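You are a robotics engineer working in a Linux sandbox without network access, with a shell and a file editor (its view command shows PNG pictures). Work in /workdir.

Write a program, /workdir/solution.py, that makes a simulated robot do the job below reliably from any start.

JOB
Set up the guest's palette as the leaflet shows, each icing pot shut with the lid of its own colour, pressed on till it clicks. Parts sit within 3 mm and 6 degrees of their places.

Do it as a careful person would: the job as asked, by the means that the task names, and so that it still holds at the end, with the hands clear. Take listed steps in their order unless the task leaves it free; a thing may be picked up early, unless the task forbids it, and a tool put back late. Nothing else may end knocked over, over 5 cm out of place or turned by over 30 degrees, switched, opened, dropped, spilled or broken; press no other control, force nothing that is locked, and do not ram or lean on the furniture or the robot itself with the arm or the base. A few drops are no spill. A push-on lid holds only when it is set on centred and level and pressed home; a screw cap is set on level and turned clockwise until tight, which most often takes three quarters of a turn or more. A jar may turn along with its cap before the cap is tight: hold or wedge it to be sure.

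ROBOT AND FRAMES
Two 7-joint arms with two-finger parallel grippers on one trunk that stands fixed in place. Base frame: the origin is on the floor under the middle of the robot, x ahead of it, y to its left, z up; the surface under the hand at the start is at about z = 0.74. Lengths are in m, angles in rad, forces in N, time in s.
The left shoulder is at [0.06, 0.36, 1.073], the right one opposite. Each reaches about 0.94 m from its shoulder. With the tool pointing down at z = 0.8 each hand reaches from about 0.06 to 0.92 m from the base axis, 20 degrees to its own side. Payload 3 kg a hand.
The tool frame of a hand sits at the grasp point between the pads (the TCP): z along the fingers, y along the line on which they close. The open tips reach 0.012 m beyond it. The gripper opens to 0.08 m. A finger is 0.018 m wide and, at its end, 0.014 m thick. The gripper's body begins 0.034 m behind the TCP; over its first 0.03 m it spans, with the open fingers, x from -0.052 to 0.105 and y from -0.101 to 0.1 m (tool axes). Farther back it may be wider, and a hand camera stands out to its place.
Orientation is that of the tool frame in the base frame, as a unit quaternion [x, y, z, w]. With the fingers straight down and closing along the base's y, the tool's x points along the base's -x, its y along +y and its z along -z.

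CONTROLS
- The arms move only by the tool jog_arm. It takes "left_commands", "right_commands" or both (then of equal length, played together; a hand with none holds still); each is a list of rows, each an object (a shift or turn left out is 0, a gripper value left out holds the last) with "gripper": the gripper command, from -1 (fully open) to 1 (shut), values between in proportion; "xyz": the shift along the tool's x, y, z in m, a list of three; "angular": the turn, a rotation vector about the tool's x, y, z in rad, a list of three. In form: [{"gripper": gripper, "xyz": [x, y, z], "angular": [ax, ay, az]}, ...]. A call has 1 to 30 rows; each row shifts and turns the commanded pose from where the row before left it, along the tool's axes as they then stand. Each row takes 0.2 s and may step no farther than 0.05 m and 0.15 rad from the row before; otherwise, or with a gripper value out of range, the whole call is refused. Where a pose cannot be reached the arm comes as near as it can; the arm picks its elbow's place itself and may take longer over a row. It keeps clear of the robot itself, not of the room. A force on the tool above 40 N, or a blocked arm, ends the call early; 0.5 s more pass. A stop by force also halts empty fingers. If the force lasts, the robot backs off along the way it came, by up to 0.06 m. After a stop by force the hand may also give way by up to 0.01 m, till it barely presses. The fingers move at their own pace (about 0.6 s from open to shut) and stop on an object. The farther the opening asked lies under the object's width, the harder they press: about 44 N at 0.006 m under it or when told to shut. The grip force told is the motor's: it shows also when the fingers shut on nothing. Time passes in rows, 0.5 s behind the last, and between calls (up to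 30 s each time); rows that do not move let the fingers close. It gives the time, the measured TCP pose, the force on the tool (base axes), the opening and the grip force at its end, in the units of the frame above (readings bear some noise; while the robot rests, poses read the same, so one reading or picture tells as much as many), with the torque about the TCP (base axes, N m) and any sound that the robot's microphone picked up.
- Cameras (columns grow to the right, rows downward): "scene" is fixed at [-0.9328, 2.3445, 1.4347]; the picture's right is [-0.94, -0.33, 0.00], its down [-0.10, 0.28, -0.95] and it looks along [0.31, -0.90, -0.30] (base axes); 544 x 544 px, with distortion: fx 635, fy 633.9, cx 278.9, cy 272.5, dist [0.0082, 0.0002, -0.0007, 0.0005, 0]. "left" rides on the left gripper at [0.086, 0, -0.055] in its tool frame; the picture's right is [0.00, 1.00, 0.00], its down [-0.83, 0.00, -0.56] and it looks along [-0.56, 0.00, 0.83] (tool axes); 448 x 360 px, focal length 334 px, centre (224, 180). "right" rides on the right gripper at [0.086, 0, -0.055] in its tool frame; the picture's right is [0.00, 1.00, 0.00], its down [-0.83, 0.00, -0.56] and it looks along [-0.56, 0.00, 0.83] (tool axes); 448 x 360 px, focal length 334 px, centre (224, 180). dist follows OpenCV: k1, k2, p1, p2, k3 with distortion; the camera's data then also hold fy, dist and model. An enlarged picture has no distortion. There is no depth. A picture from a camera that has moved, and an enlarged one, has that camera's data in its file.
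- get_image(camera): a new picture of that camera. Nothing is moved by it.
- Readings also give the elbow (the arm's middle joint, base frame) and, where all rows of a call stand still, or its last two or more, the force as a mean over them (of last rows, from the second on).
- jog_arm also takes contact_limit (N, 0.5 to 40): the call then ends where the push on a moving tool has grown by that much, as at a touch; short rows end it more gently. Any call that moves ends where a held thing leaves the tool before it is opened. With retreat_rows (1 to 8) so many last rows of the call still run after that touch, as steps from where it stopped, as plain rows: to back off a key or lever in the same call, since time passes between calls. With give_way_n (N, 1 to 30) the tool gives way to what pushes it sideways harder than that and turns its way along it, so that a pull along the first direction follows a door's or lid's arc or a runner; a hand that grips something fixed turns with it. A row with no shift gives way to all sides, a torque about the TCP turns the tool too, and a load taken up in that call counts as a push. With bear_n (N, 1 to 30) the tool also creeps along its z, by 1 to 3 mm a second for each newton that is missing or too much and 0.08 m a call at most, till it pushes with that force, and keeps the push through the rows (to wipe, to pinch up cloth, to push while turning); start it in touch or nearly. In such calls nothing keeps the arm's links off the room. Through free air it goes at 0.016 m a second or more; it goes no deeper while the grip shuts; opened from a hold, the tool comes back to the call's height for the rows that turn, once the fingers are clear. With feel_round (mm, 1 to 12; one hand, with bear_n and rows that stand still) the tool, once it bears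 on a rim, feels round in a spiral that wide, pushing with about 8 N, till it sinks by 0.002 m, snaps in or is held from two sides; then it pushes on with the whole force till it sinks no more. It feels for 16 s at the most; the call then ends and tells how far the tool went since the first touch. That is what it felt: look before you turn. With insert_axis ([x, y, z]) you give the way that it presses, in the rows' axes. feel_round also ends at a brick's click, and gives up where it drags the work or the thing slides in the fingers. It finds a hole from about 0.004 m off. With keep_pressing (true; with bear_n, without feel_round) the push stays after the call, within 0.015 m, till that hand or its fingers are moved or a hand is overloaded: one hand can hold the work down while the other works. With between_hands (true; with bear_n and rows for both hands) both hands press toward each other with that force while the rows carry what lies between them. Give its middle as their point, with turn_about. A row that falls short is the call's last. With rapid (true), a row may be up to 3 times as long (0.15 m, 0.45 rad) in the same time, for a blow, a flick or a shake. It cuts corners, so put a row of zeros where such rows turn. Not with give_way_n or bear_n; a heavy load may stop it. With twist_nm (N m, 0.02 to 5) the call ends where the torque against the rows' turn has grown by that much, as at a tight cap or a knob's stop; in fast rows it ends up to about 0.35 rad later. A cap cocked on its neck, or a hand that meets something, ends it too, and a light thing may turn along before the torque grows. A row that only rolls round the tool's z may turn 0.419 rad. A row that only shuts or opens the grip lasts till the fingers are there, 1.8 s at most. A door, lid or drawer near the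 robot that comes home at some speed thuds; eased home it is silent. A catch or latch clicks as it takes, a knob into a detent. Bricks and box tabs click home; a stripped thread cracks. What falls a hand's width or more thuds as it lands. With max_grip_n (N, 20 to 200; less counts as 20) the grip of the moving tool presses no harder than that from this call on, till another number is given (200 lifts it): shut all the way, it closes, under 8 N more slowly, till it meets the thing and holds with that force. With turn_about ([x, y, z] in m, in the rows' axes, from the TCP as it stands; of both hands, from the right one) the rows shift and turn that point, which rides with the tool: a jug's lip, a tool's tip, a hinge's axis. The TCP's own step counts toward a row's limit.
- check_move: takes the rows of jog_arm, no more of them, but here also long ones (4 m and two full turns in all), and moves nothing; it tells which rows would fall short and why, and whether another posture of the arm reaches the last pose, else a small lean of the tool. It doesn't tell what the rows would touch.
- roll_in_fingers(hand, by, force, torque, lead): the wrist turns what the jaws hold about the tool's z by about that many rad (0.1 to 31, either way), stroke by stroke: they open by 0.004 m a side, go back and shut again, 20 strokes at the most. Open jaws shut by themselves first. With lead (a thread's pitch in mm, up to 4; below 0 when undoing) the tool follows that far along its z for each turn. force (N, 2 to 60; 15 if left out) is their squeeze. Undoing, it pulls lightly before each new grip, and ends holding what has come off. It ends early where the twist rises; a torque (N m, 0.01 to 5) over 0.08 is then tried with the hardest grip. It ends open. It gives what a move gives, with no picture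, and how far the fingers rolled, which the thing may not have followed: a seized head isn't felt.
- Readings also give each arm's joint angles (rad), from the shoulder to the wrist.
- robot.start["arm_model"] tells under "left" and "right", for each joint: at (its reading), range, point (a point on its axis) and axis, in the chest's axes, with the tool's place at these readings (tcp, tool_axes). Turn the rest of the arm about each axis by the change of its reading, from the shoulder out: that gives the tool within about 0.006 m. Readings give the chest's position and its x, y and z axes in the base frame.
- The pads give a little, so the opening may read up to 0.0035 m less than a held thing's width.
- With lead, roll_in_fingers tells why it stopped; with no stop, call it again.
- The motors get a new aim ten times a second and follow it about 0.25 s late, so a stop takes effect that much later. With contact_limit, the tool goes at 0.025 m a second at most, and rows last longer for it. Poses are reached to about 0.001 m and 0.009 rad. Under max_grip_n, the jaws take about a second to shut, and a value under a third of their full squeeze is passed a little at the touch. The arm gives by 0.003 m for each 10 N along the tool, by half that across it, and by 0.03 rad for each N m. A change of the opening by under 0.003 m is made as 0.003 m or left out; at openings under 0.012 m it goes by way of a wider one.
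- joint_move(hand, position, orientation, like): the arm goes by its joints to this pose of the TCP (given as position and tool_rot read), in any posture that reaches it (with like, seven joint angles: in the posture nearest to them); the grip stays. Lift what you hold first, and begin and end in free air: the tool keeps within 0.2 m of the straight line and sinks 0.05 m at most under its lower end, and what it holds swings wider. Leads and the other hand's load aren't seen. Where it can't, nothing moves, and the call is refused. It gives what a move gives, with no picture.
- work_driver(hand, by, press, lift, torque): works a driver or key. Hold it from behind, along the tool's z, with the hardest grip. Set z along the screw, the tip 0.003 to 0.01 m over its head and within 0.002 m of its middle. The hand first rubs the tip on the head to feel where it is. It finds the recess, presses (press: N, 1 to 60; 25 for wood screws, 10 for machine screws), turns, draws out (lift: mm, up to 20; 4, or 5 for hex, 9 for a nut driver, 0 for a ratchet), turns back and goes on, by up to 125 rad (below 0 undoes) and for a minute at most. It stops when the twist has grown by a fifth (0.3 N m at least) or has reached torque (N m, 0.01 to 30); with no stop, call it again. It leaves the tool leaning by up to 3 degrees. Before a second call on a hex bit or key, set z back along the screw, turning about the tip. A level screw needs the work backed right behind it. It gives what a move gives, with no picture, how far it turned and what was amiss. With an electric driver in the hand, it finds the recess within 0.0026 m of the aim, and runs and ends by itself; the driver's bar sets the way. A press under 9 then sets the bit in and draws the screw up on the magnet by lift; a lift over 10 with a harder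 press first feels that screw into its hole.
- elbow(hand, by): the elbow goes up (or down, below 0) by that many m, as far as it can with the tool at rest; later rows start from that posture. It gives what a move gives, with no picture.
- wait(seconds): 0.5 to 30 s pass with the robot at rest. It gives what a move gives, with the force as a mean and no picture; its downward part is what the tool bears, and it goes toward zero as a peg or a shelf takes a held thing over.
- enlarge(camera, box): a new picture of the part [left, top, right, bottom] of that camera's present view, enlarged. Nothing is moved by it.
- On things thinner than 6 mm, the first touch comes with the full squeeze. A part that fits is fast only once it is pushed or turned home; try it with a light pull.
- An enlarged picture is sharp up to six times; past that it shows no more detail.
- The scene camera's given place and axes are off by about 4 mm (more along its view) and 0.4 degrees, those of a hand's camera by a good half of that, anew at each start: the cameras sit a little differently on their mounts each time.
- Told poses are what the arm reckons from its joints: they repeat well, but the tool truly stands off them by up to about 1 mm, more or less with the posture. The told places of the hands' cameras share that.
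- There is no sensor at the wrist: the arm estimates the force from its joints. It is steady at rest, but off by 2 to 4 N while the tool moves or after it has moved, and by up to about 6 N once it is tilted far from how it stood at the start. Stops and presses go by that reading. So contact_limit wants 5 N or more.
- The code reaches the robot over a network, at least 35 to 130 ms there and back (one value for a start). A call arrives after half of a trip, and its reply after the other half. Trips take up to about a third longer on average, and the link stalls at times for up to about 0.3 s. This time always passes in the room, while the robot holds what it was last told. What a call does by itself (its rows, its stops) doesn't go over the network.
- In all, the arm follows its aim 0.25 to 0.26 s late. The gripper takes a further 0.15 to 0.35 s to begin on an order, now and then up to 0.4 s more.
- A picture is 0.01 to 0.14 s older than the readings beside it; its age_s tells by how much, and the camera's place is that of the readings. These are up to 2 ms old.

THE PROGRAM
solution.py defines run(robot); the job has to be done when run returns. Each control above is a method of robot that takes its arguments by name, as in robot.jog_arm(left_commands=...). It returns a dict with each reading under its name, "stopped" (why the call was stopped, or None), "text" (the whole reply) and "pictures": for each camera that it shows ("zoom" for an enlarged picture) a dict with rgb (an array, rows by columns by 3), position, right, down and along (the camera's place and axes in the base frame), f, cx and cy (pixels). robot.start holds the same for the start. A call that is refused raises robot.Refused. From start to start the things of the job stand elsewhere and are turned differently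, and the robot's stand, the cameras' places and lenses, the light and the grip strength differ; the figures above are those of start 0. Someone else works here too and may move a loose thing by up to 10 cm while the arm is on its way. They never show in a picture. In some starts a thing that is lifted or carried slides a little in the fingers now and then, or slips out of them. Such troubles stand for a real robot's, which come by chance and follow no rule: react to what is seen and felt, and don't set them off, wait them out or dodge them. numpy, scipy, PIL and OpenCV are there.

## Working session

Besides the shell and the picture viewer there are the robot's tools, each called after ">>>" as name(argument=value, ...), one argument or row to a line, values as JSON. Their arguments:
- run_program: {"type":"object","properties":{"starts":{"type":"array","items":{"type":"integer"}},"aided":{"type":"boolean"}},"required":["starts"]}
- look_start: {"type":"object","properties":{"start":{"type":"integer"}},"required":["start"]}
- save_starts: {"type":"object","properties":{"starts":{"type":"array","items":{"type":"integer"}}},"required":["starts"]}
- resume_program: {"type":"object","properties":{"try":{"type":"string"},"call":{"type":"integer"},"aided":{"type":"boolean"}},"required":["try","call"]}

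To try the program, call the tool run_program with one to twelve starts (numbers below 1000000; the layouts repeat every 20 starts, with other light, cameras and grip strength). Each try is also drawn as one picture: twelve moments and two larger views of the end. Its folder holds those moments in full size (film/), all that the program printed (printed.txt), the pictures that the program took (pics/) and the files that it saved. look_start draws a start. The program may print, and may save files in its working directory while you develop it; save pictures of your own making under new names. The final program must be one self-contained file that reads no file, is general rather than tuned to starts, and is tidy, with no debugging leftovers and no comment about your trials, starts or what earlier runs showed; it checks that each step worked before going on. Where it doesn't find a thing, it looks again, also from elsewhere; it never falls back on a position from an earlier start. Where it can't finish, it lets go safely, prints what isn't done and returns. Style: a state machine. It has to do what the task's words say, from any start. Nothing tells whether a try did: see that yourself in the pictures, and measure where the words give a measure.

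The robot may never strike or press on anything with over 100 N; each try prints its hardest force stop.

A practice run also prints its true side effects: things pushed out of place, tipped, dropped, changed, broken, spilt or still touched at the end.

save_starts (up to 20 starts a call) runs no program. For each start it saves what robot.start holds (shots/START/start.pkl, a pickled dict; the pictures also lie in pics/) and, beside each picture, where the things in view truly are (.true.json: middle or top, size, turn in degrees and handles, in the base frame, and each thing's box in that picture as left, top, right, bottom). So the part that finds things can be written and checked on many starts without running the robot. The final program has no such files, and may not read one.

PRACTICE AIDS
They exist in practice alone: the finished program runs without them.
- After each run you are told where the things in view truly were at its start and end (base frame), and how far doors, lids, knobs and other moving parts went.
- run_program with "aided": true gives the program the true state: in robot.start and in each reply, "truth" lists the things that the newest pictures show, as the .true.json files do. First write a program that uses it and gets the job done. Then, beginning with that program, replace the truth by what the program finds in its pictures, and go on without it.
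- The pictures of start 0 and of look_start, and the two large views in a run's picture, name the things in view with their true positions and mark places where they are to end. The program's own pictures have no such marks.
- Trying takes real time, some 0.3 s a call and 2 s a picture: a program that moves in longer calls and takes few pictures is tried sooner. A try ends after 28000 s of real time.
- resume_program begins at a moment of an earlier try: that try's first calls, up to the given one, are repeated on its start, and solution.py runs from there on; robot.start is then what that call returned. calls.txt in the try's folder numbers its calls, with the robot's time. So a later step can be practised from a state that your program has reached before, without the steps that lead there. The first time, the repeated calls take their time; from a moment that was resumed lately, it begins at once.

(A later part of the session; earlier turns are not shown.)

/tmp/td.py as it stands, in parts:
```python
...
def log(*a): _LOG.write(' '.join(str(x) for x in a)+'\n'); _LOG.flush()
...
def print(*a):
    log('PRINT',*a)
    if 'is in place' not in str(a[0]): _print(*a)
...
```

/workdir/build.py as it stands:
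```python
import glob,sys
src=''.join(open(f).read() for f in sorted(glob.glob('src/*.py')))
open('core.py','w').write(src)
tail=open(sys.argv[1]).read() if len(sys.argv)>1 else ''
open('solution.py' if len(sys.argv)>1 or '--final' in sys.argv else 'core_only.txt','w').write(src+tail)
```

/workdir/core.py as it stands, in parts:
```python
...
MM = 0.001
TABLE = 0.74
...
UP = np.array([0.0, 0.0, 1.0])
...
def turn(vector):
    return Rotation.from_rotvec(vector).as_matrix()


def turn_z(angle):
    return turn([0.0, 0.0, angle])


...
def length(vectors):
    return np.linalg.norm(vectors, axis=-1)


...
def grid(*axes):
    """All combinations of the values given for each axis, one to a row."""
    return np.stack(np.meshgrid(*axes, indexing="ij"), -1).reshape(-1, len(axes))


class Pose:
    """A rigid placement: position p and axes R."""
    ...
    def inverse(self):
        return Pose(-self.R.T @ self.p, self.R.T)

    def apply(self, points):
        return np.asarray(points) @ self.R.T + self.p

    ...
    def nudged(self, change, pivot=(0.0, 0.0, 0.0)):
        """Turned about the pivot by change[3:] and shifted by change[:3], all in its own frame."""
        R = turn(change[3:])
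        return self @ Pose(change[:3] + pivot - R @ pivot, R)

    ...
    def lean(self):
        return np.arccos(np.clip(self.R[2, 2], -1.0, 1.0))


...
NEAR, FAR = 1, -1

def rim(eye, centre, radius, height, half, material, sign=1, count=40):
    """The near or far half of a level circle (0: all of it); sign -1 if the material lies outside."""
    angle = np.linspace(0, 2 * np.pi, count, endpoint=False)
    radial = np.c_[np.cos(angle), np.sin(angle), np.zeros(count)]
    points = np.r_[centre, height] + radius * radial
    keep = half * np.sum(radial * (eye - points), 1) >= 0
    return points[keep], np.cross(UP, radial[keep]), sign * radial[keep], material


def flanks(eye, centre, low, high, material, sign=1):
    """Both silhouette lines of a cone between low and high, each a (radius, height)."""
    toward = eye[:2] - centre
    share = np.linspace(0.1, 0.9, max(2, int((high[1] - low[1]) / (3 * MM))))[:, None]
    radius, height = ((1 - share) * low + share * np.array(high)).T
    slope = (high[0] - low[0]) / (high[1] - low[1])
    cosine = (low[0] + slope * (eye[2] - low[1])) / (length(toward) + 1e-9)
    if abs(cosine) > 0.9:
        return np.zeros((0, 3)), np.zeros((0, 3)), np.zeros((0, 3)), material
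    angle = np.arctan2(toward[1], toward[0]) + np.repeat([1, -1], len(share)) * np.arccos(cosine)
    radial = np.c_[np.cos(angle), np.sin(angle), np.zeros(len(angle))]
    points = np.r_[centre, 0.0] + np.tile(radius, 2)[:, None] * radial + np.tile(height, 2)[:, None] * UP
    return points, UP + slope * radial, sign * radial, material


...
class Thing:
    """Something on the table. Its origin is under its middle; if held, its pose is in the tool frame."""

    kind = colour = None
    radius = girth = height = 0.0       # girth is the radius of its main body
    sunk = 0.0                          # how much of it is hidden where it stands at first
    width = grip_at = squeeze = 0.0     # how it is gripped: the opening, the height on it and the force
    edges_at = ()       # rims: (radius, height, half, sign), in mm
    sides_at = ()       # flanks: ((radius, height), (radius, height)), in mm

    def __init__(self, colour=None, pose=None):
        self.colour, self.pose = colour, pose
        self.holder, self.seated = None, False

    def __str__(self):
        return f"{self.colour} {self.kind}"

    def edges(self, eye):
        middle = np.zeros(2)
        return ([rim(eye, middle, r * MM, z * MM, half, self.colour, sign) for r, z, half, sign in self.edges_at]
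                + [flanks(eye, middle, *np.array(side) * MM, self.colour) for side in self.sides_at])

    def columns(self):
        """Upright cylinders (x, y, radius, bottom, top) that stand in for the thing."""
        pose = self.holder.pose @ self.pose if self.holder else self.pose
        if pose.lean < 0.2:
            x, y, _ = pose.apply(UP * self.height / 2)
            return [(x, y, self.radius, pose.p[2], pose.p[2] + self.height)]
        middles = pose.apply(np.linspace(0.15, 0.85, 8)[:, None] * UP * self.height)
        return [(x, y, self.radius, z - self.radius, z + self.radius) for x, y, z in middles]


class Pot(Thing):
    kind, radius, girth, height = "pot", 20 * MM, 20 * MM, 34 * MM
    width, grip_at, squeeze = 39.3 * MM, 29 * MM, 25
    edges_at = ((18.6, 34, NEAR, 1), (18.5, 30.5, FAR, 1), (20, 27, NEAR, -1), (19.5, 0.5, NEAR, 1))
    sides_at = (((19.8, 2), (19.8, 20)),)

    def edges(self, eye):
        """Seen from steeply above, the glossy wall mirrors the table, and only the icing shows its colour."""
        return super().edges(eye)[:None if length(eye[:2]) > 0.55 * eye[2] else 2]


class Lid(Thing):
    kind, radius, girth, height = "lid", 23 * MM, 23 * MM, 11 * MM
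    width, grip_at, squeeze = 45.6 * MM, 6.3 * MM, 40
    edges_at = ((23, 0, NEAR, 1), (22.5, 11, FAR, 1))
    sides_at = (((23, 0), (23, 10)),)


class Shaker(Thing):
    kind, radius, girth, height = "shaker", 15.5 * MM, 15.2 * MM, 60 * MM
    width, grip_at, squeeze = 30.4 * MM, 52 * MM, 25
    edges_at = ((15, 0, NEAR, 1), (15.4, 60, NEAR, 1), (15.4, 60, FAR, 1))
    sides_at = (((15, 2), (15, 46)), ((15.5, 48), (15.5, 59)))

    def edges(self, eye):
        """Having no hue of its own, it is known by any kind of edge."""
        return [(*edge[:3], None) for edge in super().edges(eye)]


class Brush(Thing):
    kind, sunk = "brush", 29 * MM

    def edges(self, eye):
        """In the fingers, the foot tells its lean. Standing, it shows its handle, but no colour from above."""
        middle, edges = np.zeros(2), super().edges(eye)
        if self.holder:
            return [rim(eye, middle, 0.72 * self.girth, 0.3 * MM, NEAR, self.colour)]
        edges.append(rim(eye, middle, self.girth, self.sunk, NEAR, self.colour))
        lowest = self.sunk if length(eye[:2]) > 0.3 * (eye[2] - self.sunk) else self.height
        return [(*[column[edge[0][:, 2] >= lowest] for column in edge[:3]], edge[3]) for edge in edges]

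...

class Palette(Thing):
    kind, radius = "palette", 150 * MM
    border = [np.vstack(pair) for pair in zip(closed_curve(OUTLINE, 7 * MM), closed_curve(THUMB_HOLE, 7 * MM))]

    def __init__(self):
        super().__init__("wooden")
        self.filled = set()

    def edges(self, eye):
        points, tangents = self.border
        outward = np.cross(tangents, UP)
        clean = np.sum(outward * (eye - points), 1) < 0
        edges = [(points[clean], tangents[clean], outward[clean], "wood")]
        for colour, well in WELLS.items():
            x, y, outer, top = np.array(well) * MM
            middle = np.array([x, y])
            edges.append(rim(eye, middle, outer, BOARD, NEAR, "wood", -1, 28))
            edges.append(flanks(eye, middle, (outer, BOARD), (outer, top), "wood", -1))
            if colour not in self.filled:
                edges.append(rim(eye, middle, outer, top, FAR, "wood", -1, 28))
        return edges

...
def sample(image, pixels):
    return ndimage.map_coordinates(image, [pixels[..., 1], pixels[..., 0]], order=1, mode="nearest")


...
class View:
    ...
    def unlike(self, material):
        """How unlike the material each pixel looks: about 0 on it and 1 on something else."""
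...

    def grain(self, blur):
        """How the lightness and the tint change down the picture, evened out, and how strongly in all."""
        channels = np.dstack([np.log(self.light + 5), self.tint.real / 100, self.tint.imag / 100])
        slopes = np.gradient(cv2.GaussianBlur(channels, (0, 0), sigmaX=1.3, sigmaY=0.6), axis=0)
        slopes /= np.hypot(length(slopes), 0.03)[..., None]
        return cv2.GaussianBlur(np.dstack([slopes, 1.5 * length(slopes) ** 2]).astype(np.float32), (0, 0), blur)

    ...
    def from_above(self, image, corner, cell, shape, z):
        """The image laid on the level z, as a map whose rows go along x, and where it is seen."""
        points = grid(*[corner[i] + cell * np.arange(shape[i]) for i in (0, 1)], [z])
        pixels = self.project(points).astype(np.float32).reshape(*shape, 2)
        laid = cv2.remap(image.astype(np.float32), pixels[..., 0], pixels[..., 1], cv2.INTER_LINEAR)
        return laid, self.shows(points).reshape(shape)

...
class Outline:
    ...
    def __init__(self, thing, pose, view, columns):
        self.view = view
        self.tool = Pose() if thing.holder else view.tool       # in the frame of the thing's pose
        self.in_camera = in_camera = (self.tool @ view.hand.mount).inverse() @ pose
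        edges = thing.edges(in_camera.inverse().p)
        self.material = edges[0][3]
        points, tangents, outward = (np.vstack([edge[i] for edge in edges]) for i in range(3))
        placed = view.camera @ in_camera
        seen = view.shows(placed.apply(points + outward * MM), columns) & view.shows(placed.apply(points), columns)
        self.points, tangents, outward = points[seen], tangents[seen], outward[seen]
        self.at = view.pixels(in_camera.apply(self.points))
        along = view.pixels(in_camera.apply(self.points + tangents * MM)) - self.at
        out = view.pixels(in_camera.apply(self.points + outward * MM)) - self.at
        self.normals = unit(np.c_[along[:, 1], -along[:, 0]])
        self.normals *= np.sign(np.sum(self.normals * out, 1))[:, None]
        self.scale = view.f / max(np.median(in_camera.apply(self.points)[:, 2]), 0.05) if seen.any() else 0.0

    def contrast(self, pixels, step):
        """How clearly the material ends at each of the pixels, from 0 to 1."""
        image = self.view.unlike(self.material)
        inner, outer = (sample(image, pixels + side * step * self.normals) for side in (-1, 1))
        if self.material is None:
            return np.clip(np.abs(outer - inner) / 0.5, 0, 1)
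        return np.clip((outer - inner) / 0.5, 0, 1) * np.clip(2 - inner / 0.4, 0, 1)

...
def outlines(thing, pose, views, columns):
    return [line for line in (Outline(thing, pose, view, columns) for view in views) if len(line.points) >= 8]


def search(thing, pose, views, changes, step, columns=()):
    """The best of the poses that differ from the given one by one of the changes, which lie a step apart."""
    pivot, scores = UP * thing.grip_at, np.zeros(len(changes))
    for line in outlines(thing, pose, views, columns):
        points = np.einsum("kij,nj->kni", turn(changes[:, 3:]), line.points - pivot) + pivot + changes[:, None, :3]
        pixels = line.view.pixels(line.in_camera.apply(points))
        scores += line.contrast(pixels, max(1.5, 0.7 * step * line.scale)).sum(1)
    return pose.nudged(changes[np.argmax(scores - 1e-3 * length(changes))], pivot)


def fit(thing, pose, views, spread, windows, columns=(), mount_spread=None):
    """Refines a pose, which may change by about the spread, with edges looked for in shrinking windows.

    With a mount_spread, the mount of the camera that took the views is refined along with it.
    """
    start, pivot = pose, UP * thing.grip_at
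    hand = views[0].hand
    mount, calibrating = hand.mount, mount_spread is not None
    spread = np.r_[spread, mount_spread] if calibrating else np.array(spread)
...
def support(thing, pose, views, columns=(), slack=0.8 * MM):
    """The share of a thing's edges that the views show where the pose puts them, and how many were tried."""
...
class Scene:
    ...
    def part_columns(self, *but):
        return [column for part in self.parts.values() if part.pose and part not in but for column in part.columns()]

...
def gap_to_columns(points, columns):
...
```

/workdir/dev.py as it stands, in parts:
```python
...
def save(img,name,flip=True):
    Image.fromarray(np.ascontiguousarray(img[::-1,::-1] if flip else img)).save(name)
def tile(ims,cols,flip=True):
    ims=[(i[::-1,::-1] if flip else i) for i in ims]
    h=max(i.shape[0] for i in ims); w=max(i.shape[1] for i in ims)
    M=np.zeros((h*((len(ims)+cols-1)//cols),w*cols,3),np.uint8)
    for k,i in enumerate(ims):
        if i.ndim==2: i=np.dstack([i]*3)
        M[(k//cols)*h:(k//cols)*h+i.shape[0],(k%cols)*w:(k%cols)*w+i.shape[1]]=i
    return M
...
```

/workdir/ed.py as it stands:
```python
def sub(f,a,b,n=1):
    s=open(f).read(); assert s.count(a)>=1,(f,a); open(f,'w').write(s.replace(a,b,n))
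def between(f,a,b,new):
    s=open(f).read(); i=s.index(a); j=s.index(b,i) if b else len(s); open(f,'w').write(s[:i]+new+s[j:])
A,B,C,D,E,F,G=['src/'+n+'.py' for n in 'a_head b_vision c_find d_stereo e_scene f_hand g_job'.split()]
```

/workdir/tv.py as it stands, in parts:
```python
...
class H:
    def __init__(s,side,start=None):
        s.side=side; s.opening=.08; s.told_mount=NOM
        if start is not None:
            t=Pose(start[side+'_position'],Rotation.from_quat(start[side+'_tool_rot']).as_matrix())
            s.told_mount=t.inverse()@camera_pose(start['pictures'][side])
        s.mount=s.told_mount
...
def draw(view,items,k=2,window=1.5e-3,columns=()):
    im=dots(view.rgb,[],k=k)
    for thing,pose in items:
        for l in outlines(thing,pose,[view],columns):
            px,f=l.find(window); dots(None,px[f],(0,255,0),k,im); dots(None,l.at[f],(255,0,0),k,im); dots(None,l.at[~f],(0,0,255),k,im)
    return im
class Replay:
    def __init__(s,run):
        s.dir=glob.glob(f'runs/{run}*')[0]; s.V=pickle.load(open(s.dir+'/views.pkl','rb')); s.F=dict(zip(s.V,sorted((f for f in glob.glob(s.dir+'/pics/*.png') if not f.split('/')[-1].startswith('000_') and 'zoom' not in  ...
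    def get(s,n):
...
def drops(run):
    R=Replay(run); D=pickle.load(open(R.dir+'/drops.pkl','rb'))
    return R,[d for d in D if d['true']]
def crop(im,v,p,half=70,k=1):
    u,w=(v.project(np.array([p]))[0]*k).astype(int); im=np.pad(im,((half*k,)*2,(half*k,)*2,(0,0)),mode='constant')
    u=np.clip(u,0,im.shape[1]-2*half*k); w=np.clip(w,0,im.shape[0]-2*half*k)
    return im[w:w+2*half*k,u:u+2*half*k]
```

View /workdir/v/a.png

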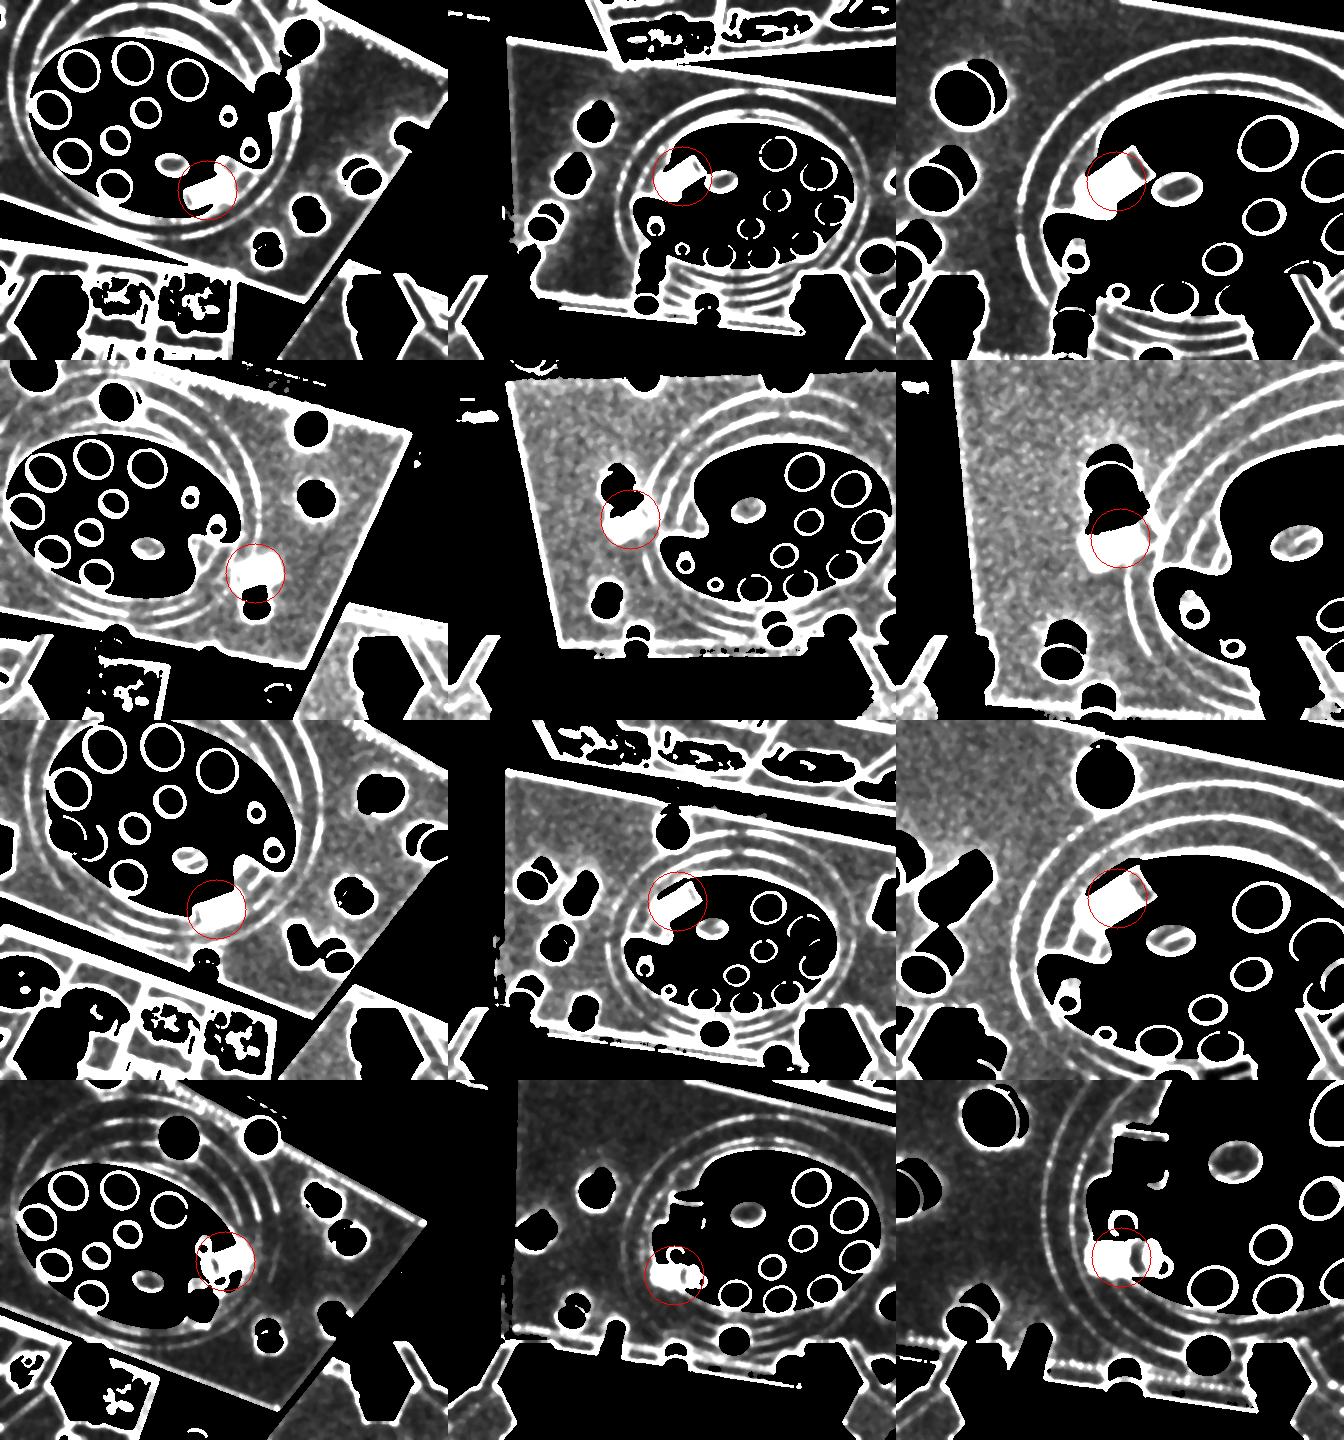

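```bash
cd /workdir; cp -r src src_v2; python - <<'E'
from ed import *
between(B,"def rim(eye","def flanks",'''def rim(eye, centre, radius, height, half, material, outward=(1, 0), count=40):
    """The near or far half of a circle round z; outward leads out of the material, by radius and by height."""
    angle = np.linspace(0, 2 * np.pi, count, endpoint=False)
    radial = np.c_[np.cos(angle), np.sin(angle), np.zeros(count)]
    points = np.r_[centre, height] + radius * radial
    keep = half * np.sum(radial * (eye - points), 1) >= 0
    return points[keep], np.cross(UP, radial[keep]), outward[0] * radial[keep] + outward[1] * UP, material


''')
between(B,"    kind = colour = None","    def __init__(self, colour",'''    kind = colour = None
    radius = girth = height = 0.0       # girth is the radius of its main body
    heart = 0.0                         # the height of the middle of what shows its colour
    sunk = 0.0                          # how much of it is hidden where it stands at first
    width = grip_at = squeeze = 0.0     # how it is gripped: the opening, the height on it and the force
    ends_at = ()        # in mm: its bottom (radius, height, -1) and its top (radius, height, 1)
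    sides_at = ()       # in mm: its flanks ((radius, height), (radius, height))

''')
between(B,"    def edges(self, eye):\n        middle = np.zeros(2)","    def columns",'''    def ring(self, eye, radius_mm, height_mm, half, outward):
        return rim(eye, np.zeros(2), radius_mm * MM, height_mm * MM, half, self.colour, outward)

    def edges(self, eye, standing):
        return ([self.ring(eye, r, z, -end * np.sign(eye[2] - z * MM), (1, end)) for r, z, end in self.ends_at]
                + [flanks(eye, np.zeros(2), *np.array(side) * MM, self.colour) for side in self.sides_at])

''')
between(B,"class Pot(Thing)","class Palette",'''class Pot(Thing):
    kind, radius, girth, height, heart = "pot", 20 * MM, 20 * MM, 34 * MM, 16 * MM
    width, grip_at, squeeze = 39.3 * MM, 29 * MM, 25
    ends_at = ((19.5, 0.5, -1),)
    sides_at = (((19.8, 2), (19.8, 20)),)

    def edges(self, eye, standing):
        """Seen from steeply above, the glossy wall mirrors the table, and only the icing shows its colour."""
        icing = [self.ring(eye, 18.6, 34, NEAR, (1, 0)), self.ring(eye, 18.5, 30.5, FAR, (1, 0))]
        wall = [self.ring(eye, 20, 27, NEAR, (0, 1)), *super().edges(eye, standing)]
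        aside = length(eye[:2])
        return icing * int(eye[2] - self.height > 0.3 * aside) + wall * int(aside > 0.55 * eye[2])


class Lid(Thing):
    kind, radius, girth, height, heart = "lid", 23 * MM, 23 * MM, 11 * MM, 5.5 * MM
    width, grip_at, squeeze = 45.6 * MM, 6.3 * MM, 40
    ends_at = ((23, 0, -1), (22.5, 11, 1))
    sides_at = (((23, 0), (23, 10)),)


class Shaker(Thing):
    kind, radius, girth, height, heart = "shaker", 15.5 * MM, 15.2 * MM, 60 * MM, 27 * MM
    width, grip_at, squeeze = 30.4 * MM, 52 * MM, 25
    ends_at = ((15, 0, -1), (15.4, 60, 1))
    sides_at = (((15, 2), (15, 46)), ((15.5, 48), (15.5, 59)))

    def edges(self, eye, standing):
        """Having no hue of its own, it is known by any kind of edge."""
        top = [self.ring(eye, 15.4, 60, NEAR, (1, 0))] * int(eye[2] > self.height + 0.3 * length(eye[:2]))
        return [(*edge[:3], None) for edge in super().edges(eye, standing) + top]


class Brush(Thing):
    kind, sunk = "brush", 29 * MM

    def edges(self, eye, standing):
        """In the fingers, the foot tells its lean. Standing, it shows its handle, but no colour from above."""
        if self.holder:
            return [self.ring(eye, 0.72 * self.girth / MM, 0.3, NEAR, (1, 0))]
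        edges = super().edges(eye, standing) + [self.ring(eye, *self.sides_at[-1][1], NEAR, (0, 1))]
        if not standing:
            return edges
        edges.append(self.ring(eye, self.girth / MM, self.sunk / MM, NEAR, (1, 0)))
        lowest = self.sunk if length(eye[:2]) > 0.3 * (eye[2] - self.sunk) else self.height
        return [(*[column[edge[0][:, 2] >= lowest] for column in edge[:3]], edge[3]) for edge in edges]


class FlatBrush(Brush):
    """Its blade lies along its x."""

    radius, girth, height, heart = 10 * MM, 7.3 * MM, 125 * MM, 40 * MM
    width, grip_at, squeeze = 8.2 * MM, 98 * MM, 30
    ends_at = ((5.5, 0.3, -1),)
    sides_at = (((7.0, 4), (7.0, 66)), ((7.0, 66), (4.5, 88)))


class RoundBrush(Brush):
    radius, girth, height, heart = 6 * MM, 5.9 * MM, 138 * MM, 46 * MM
    width, grip_at, squeeze = 7.7 * MM, 109 * MM, 30
    ends_at = ((4.4, 0.3, -1),)
    sides_at = (((5.6, 4), (5.6, 72)), ((5.6, 72), (4.1, 98)))


''')
sub(B,'''    def edges(self, eye):
        points, tangents = self.border''','''    def edges(self, eye, standing):
        points, tangents = self.border''')
sub(B,'BOARD, NEAR, "wood", -1, 28','BOARD, NEAR, "wood", (-1, 0), 28')
sub(B,'top, FAR, "wood", -1, 28','top, FAR, "wood", (-1, 0), 28')
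sub(B,"thing.edges(in_camera.inverse().p)","thing.edges(in_camera.inverse().p, pose.lean < 0.3)")
sub(B,'''    def grain(self''','''    def speckle(self):
        """How much the lightness varies round each pixel, in the direction in which it varies least."""
        light = np.log(self.light + 10)
        fine = light - cv2.GaussianBlur(light, (0, 0), 1.5)
        down, right = np.gradient(fine)
        a, b, c = (cv2.GaussianBlur(product, (0, 0), 1.5) for product in (down * down, down * right, right * right))
        return np.sqrt(np.maximum((a + c) / 2 - np.hypot((a - c) / 2, b), 0))

    def patches(self, colour):
        """Which pixels look like a part of that colour; the white shaker is known by its sprinkles."""
        if colour == "black":
            return (self.light < 32) & (np.abs(self.tint) < 15)
        if colour == "white":
            speckle = self.speckle()
            return (self.light > 40) & (np.abs(self.tint) < 12) & (speckle > 3.3 * np.median(speckle))
        return self.unlike(colour) < 0.45

    def grain(self''')
between(B,"def search(thing","def fit(",'''def rate_changes(thing, pose, views, changes, step, columns):
    """For each change of the pose, how much the views speak for it. The changes lie a step apart."""
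    pivot, scores = UP * thing.grip_at, -1e-3 * length(changes)
    for line in outlines(thing, pose, views, columns):
        points = (line.points - pivot) @ turn(-changes[:, 3:]) + pivot + changes[:, None, :3]
        pixels = line.view.pixels(line.in_camera.apply(points))
        scores += np.sum(line.contrast(pixels, max(1.5, 0.7 * step * line.scale)) - 0.4, 1)
    return scores


def search(thing, pose, views, changes, step, columns=()):
    """The best of the poses that differ from the given one by one of the changes."""
    return pose.nudged(changes[rate_changes(thing, pose, views, changes, step, columns).argmax()], UP * thing.grip_at)


''')
sub(B,'''    return ndimage.map_coordinates(image, [pixels[..., 1], pixels[..., 0]], order=1, mode="nearest")
''','''    return ndimage.map_coordinates(image, [pixels[..., 1], pixels[..., 0]], order=1, mode="nearest")
''')
open(C,'a').write('''def lumps(part, views, around, known):
    """The middles of the lumps in space that look like the part in all views, and are none of the known things."""
    cell, shape = 3 * MM, (170, 170)
    corner, levels = around[:2] - cell * shape[0] / 2, TABLE + cell * np.arange(1, 24)
    votes, counts = np.zeros((2, *shape, len(levels)))
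    for view in views:
        patches = view.patches(part.colour)
        for level, z in enumerate(levels):
            laid, seen = view.from_above(patches, corner, cell, shape, z)
            votes[..., level] += laid * seen
            counts[..., level] += seen
    solid = ndimage.uniform_filter(votes / np.maximum(counts, 2), 1 if part.kind == "brush" else 3) > 0.75
    points = np.argwhere(solid) * cell + [*corner, levels[0]]
    solid[solid] = gap_to_columns(points, known) > 2 * MM
    labels, count = ndimage.label(solid)
    sizes = np.bincount(labels.ravel(), minlength=2)[1:]
    largest = [label for label in np.argsort(-sizes)[:4] + 1 if sizes[label - 1] >= 50]
    return [np.array(middle) * cell + [*corner, levels[0]] for middle in ndimage.center_of_mass(solid, labels, largest)]


def pose_along(part, heart, axis):
    """The pose that puts the part's heart at that point and its axis that way, with its y level."""
    axes = turn_z(np.arctan2(axis[1], axis[0])) @ turn([0.0, np.arccos(np.clip(axis[2], -1, 1)), 0.0])
    return Pose(heart - part.heart * axes[:, 2], axes)


def fit_freely(part, pose, views, columns, reach):
    windows = (reach, (reach + MM) / 2, 1.5 * MM, MM)
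    return fit(part, pose, views, (0.02, 0.02, 0.02, 0.3, 0.3, 0), windows, columns)


def evidence(part, pose, views, columns):
    """How much the views speak for the part in that pose: above 0 if they show it."""
    share, count = support(part, pose, views, columns)
    return (share - 0.55) * np.sqrt(count) if count >= 40 else -1.0


def pose_near(part, heart, views, columns):
    """The pose in which the part, lying any way round that point, fits the views best, and the evidence."""
    count = 400 if part.kind == "brush" else 150
    z, angle = np.linspace(1, -1, count), 2.39996 * np.arange(count)
    axes = np.c_[np.sqrt(1 - z * z) * np.cos(angle), np.sqrt(1 - z * z) * np.sin(angle), z]
    steps = np.arange(-2, 3) * 3.5 * MM
    changes, guesses = grid(steps, steps, steps, [0], [0], [0]), []
    for axis in axes:
        pose = pose_along(part, heart, axis)
        scores = rate_changes(part, pose, views, changes, 3.5 * MM, columns)
        guesses.append((scores.max(), pose.nudged(changes[scores.argmax()])))
    guesses.sort(key=lambda guess: -guess[0])
    poses = [fit_freely(part, pose, views, columns, 4 * MM) for _, pose in guesses[:10]]
    return max(((pose, evidence(part, pose, views, columns)) for pose in poses), key=lambda result: result[1])


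''')
E
cat > t_any.py <<'E'
from tv import *
import sys,time
ims=[]
for run in sys.argv[1].split(','):
    R,D=drops(run)
    for d in D:
        if len(sys.argv)>2 and d['key'][0] not in sys.argv[2]: continue
        t=d['true']; c=np.array(t['centre']); t0=time.time()
        W=[R.get(n) for n in d['wide']]; sc,p=W[0][1:]; wide=[w[0] for w in W]; near=[R.get(n)[0] for n in d['near']]
        cols=sc.part_columns(p)
        L=lumps(p,wide,d['place'],cols)
        res=[pose_near(p,h,wide,cols) for h in L]
        s=f"{run[-2:]} {p} tilt {t['tilt']} lumps {[int(length(h-c)*1e3) for h in L]} ev {[round(r[1],1) for r in res]}"
        if res:
            pose,ev=max(res,key=lambda r:r[1]); s+=f" wide {np.round((pose.apply(UP*p.height/2)-c)*1e3)} {np.degrees(pose.lean):.0f}"
            pose,ev=pose_near(p,pose.apply(UP*p.heart),near,cols); s+=f" near {np.round((pose.apply(UP*p.height/2)-c)*1e3,1)} {np.degrees(pose.lean):.0f} ev {ev:.1f}"
            ims.append(crop(draw(near[1],[(p,pose)],columns=cols),near[1],c,70,2))
        print(s,f"{time.time()-t0:.0f}s",flush=True)
save(tile(ims,6,False),'v/a%s.png'%sys.argv[1][-2:],False)
E
python build.py; (python t_any.py 017_start12,017_start15 > o1.txt 2>&1 &  python t_any.py 017_start13,017_start16 > o2.txt 2>&1; wait); cat o1.txt o2.txt
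```

```text
12 yellow pot tilt 0 lumps [10] ev [np.float64(4.9)] wide [-1.  0.  1.] 2 near [-0.1  0.3  0.1] 2 ev 4.9 6s
12 white shaker tilt 88 lumps [9, 288, 147, 172] ev [np.float64(4.9), np.float64(0.4), np.float64(1.9), np.float64(1.1)] wide [ 2.  1. -1.] 88 near [ 1.5  0.6 -1.7] 88 ev 6.4 14s
12 teal lid tilt 20 lumps [5, 257] ev [np.float64(5.3), np.float64(-0.2)] wide [ 1.  1. -2.] 162 near [ 0.7  0.4 -1.9] 161 ev 5.3 6s
12 black shaker tilt 84 lumps [283, 7, 276, 331] ev [np.float64(-0.9), np.float64(3.5), np.float64(-0.3), np.float64(0.9)] wide [ 3. -0. -2.] 105 near [ 2.1 -0.7 -2.1] 98 ev 5.3 14s
12 green pot tilt 90 lumps [6, 234] ev [np.float64(3.2), np.float64(3.0)] wide [ 1.  2. -1.] 96 near [ 0.7  0.2 -1.1] 92 ev 3.5 7s
12 pink lid tilt 20 lumps [248, 222, 9, 232] ev [np.float64(-0.8), np.float64(-1.2), np.float64(5.2), np.float64(-0.6)] wide [ 1. -0. -1.] 20 near [ 0.3 -0.4 -0.4] 19 ev 5.2 9s
12 red brush tilt 100 lumps [22] ev [np.float64(4.5)] wide [-0. -1. -2.] 103 near [-0.4 -1.7 -1.7] 104 ev 4.6 12s
12 blue brush tilt 80 lumps [20] ev [np.float64(6.9)] wide [ 1. -1. -0.] 81 near [-12.9 -38.5  -7.1] 101 ev 7.5 12s
15 pink pot tilt 0 lumps [9, 187] ev [np.float64(4.9), np.float64(2.4)] wide [-1.  0.  2.] 2 near [-0.8  1.   1.2] 4 ev 4.9 9s
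15 white shaker tilt 89 lumps [8, 221, 162, 222] ev [np.float64(4.6), np.float64(2.3), np.float64(0.9), np.float64(-0.1)] wide [-1. -0. -1.] 92 near [-0.8  0.4 -1.1] 88 ev 5.9 14s
15 black shaker tilt 89 lumps [3, 301, 250, 282] ev [np.float64(3.1), np.float64(1.0), np.float64(0.0), np.float64(1.6)] wide [-0.  0. -1.] 95 near [-0.2  0.9 -1.4] 89 ev 3.9 13s
15 orange lid tilt 0 lumps [12, 270, 273, 290] ev [np.float64(5.3), np.float64(-2.7), np.float64(-0.5), np.float64(-1.4)] wide [0. 0. 2.] 14 near [0.4 0.2 1.7] 9 ev 5.0 8s
15 red brush tilt 0 lumps [17] ev [np.float64(2.3)] wide [  0.  -1. -37.] 180 near [ 0.1 -0.7 -2.7] 1 ev 2.0 10s
15 blue brush tilt 0 lumps [] ev [] 1s
13 teal pot tilt 0 lumps [11] ev [np.float64(4.9)] wide [-1. -1.  1.] 2 near [-0.4 -1.6  1.2] 3 ev 4.9 5s
13 white shaker tilt 89 lumps [7, 230] ev [np.float64(4.4), np.float64(1.9)] wide [-0.  0. -0.] 88 near [ 0.  -0.3 -1.5] 90 ev 5.1 9s
13 purple lid tilt 14 lumps [8] ev [np.float64(3.8)] wide [-1. -1.  1.] 164 near [-0.8 -0.7 -2.2] 166 ev 4.4 4s
13 black shaker tilt 84 lumps [2, 252, 262, 241] ev [np.float64(2.5), np.float64(1.0), np.float64(1.0), np.float64(1.7)] wide [-2. -0. -2.] 98 near [-0.8 -0.1 -2.6] 96 ev 3.6 13s
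13 green pot tilt 98 lumps [6] ev [np.float64(5.3)] wide [-1.  0. -1.] 98 near [-1.1 -0.1 -0.9] 100 ev 5.3 5s
13 yellow lid tilt 24 lumps [6] ev [np.float64(3.1)] wide [-2. -1. -1.] 164 near [-1.4 -0.5 -1.3] 161 ev 4.4 4s
13 red brush tilt 97 lumps [24] ev [np.float64(3.3)] wide [-1. -0.  0.] 99 near [-1.3 -0.2 -0.6] 98 ev 3.4 12s
13 blue brush tilt 0 lumps [] ev [] 1s
16 orange pot tilt 90 lumps [10, 212, 14] ev [np.float64(3.3), np.float64(3.5), np.float64(3.1)] wide [-190. -121.  -17.] 137 near [-176.1 -113.1    6.1] 76 ev 1.0 10s
16 white shaker tilt 54 lumps [9, 28] ev [np.float64(5.4), np.float64(0.0)] wide [ 0. -1. -1.] 55 near [ 0.4 -0.9 -1. ] 54 ev 5.9 10s
16 purple lid tilt 5 lumps [11, 165, 201, 142] ev [np.float64(5.3), np.float64(3.1), -1.0, np.float64(3.4)] wide [ 1.  1. -2.] 161 near [ 0.5  0.5 -1.8] 163 ev 5.3 10s
16 black shaker tilt 74 lumps [6, 271, 223, 293] ev [np.float64(2.7), np.float64(0.8), np.float64(-0.9), np.float64(0.9)] wide [-0. -1. -1.] 73 near [ 0.5 -0.9 -2.4] 73 ev 3.6 13s
16 teal pot tilt 90 lumps [8, 368, 15] ev [np.float64(4.2), np.float64(0.9), np.float64(4.2)] wide [-0.  1. -1.] 91 near [-0.6  0.5 -0.5] 92 ev 4.6 9s
16 green lid tilt 0 lumps [5] ev [np.float64(4.8)] wide [-0. -1.  0.] 176 near [-0.1 -0.8 -1.4] 178 ev 4.9 4s
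16 red brush tilt 90 lumps [31] ev [np.float64(2.4)] wide [-1. -8.  2.] 89 near [-0.3 -0.1  1.5] 89 ev 2.4 11s
16 blue brush tilt 0 lumps [15] ev [np.float64(1.7)] wide [-0. -2. -0.] 1 near [-0.6 -1.2 -0.9] 1 ev 2.7 12s
```

```bash
cd /workdir; python - <<'E'
from PIL import Image
import numpy as np
a=np.array(Image.open('v/a15.png')); b=np.array(Image.open('v/a16.png'))
Image.fromarray(np.vstack([a[:560],b[:840]])).save('v/a.png')
E
```

```text
(no output)
```

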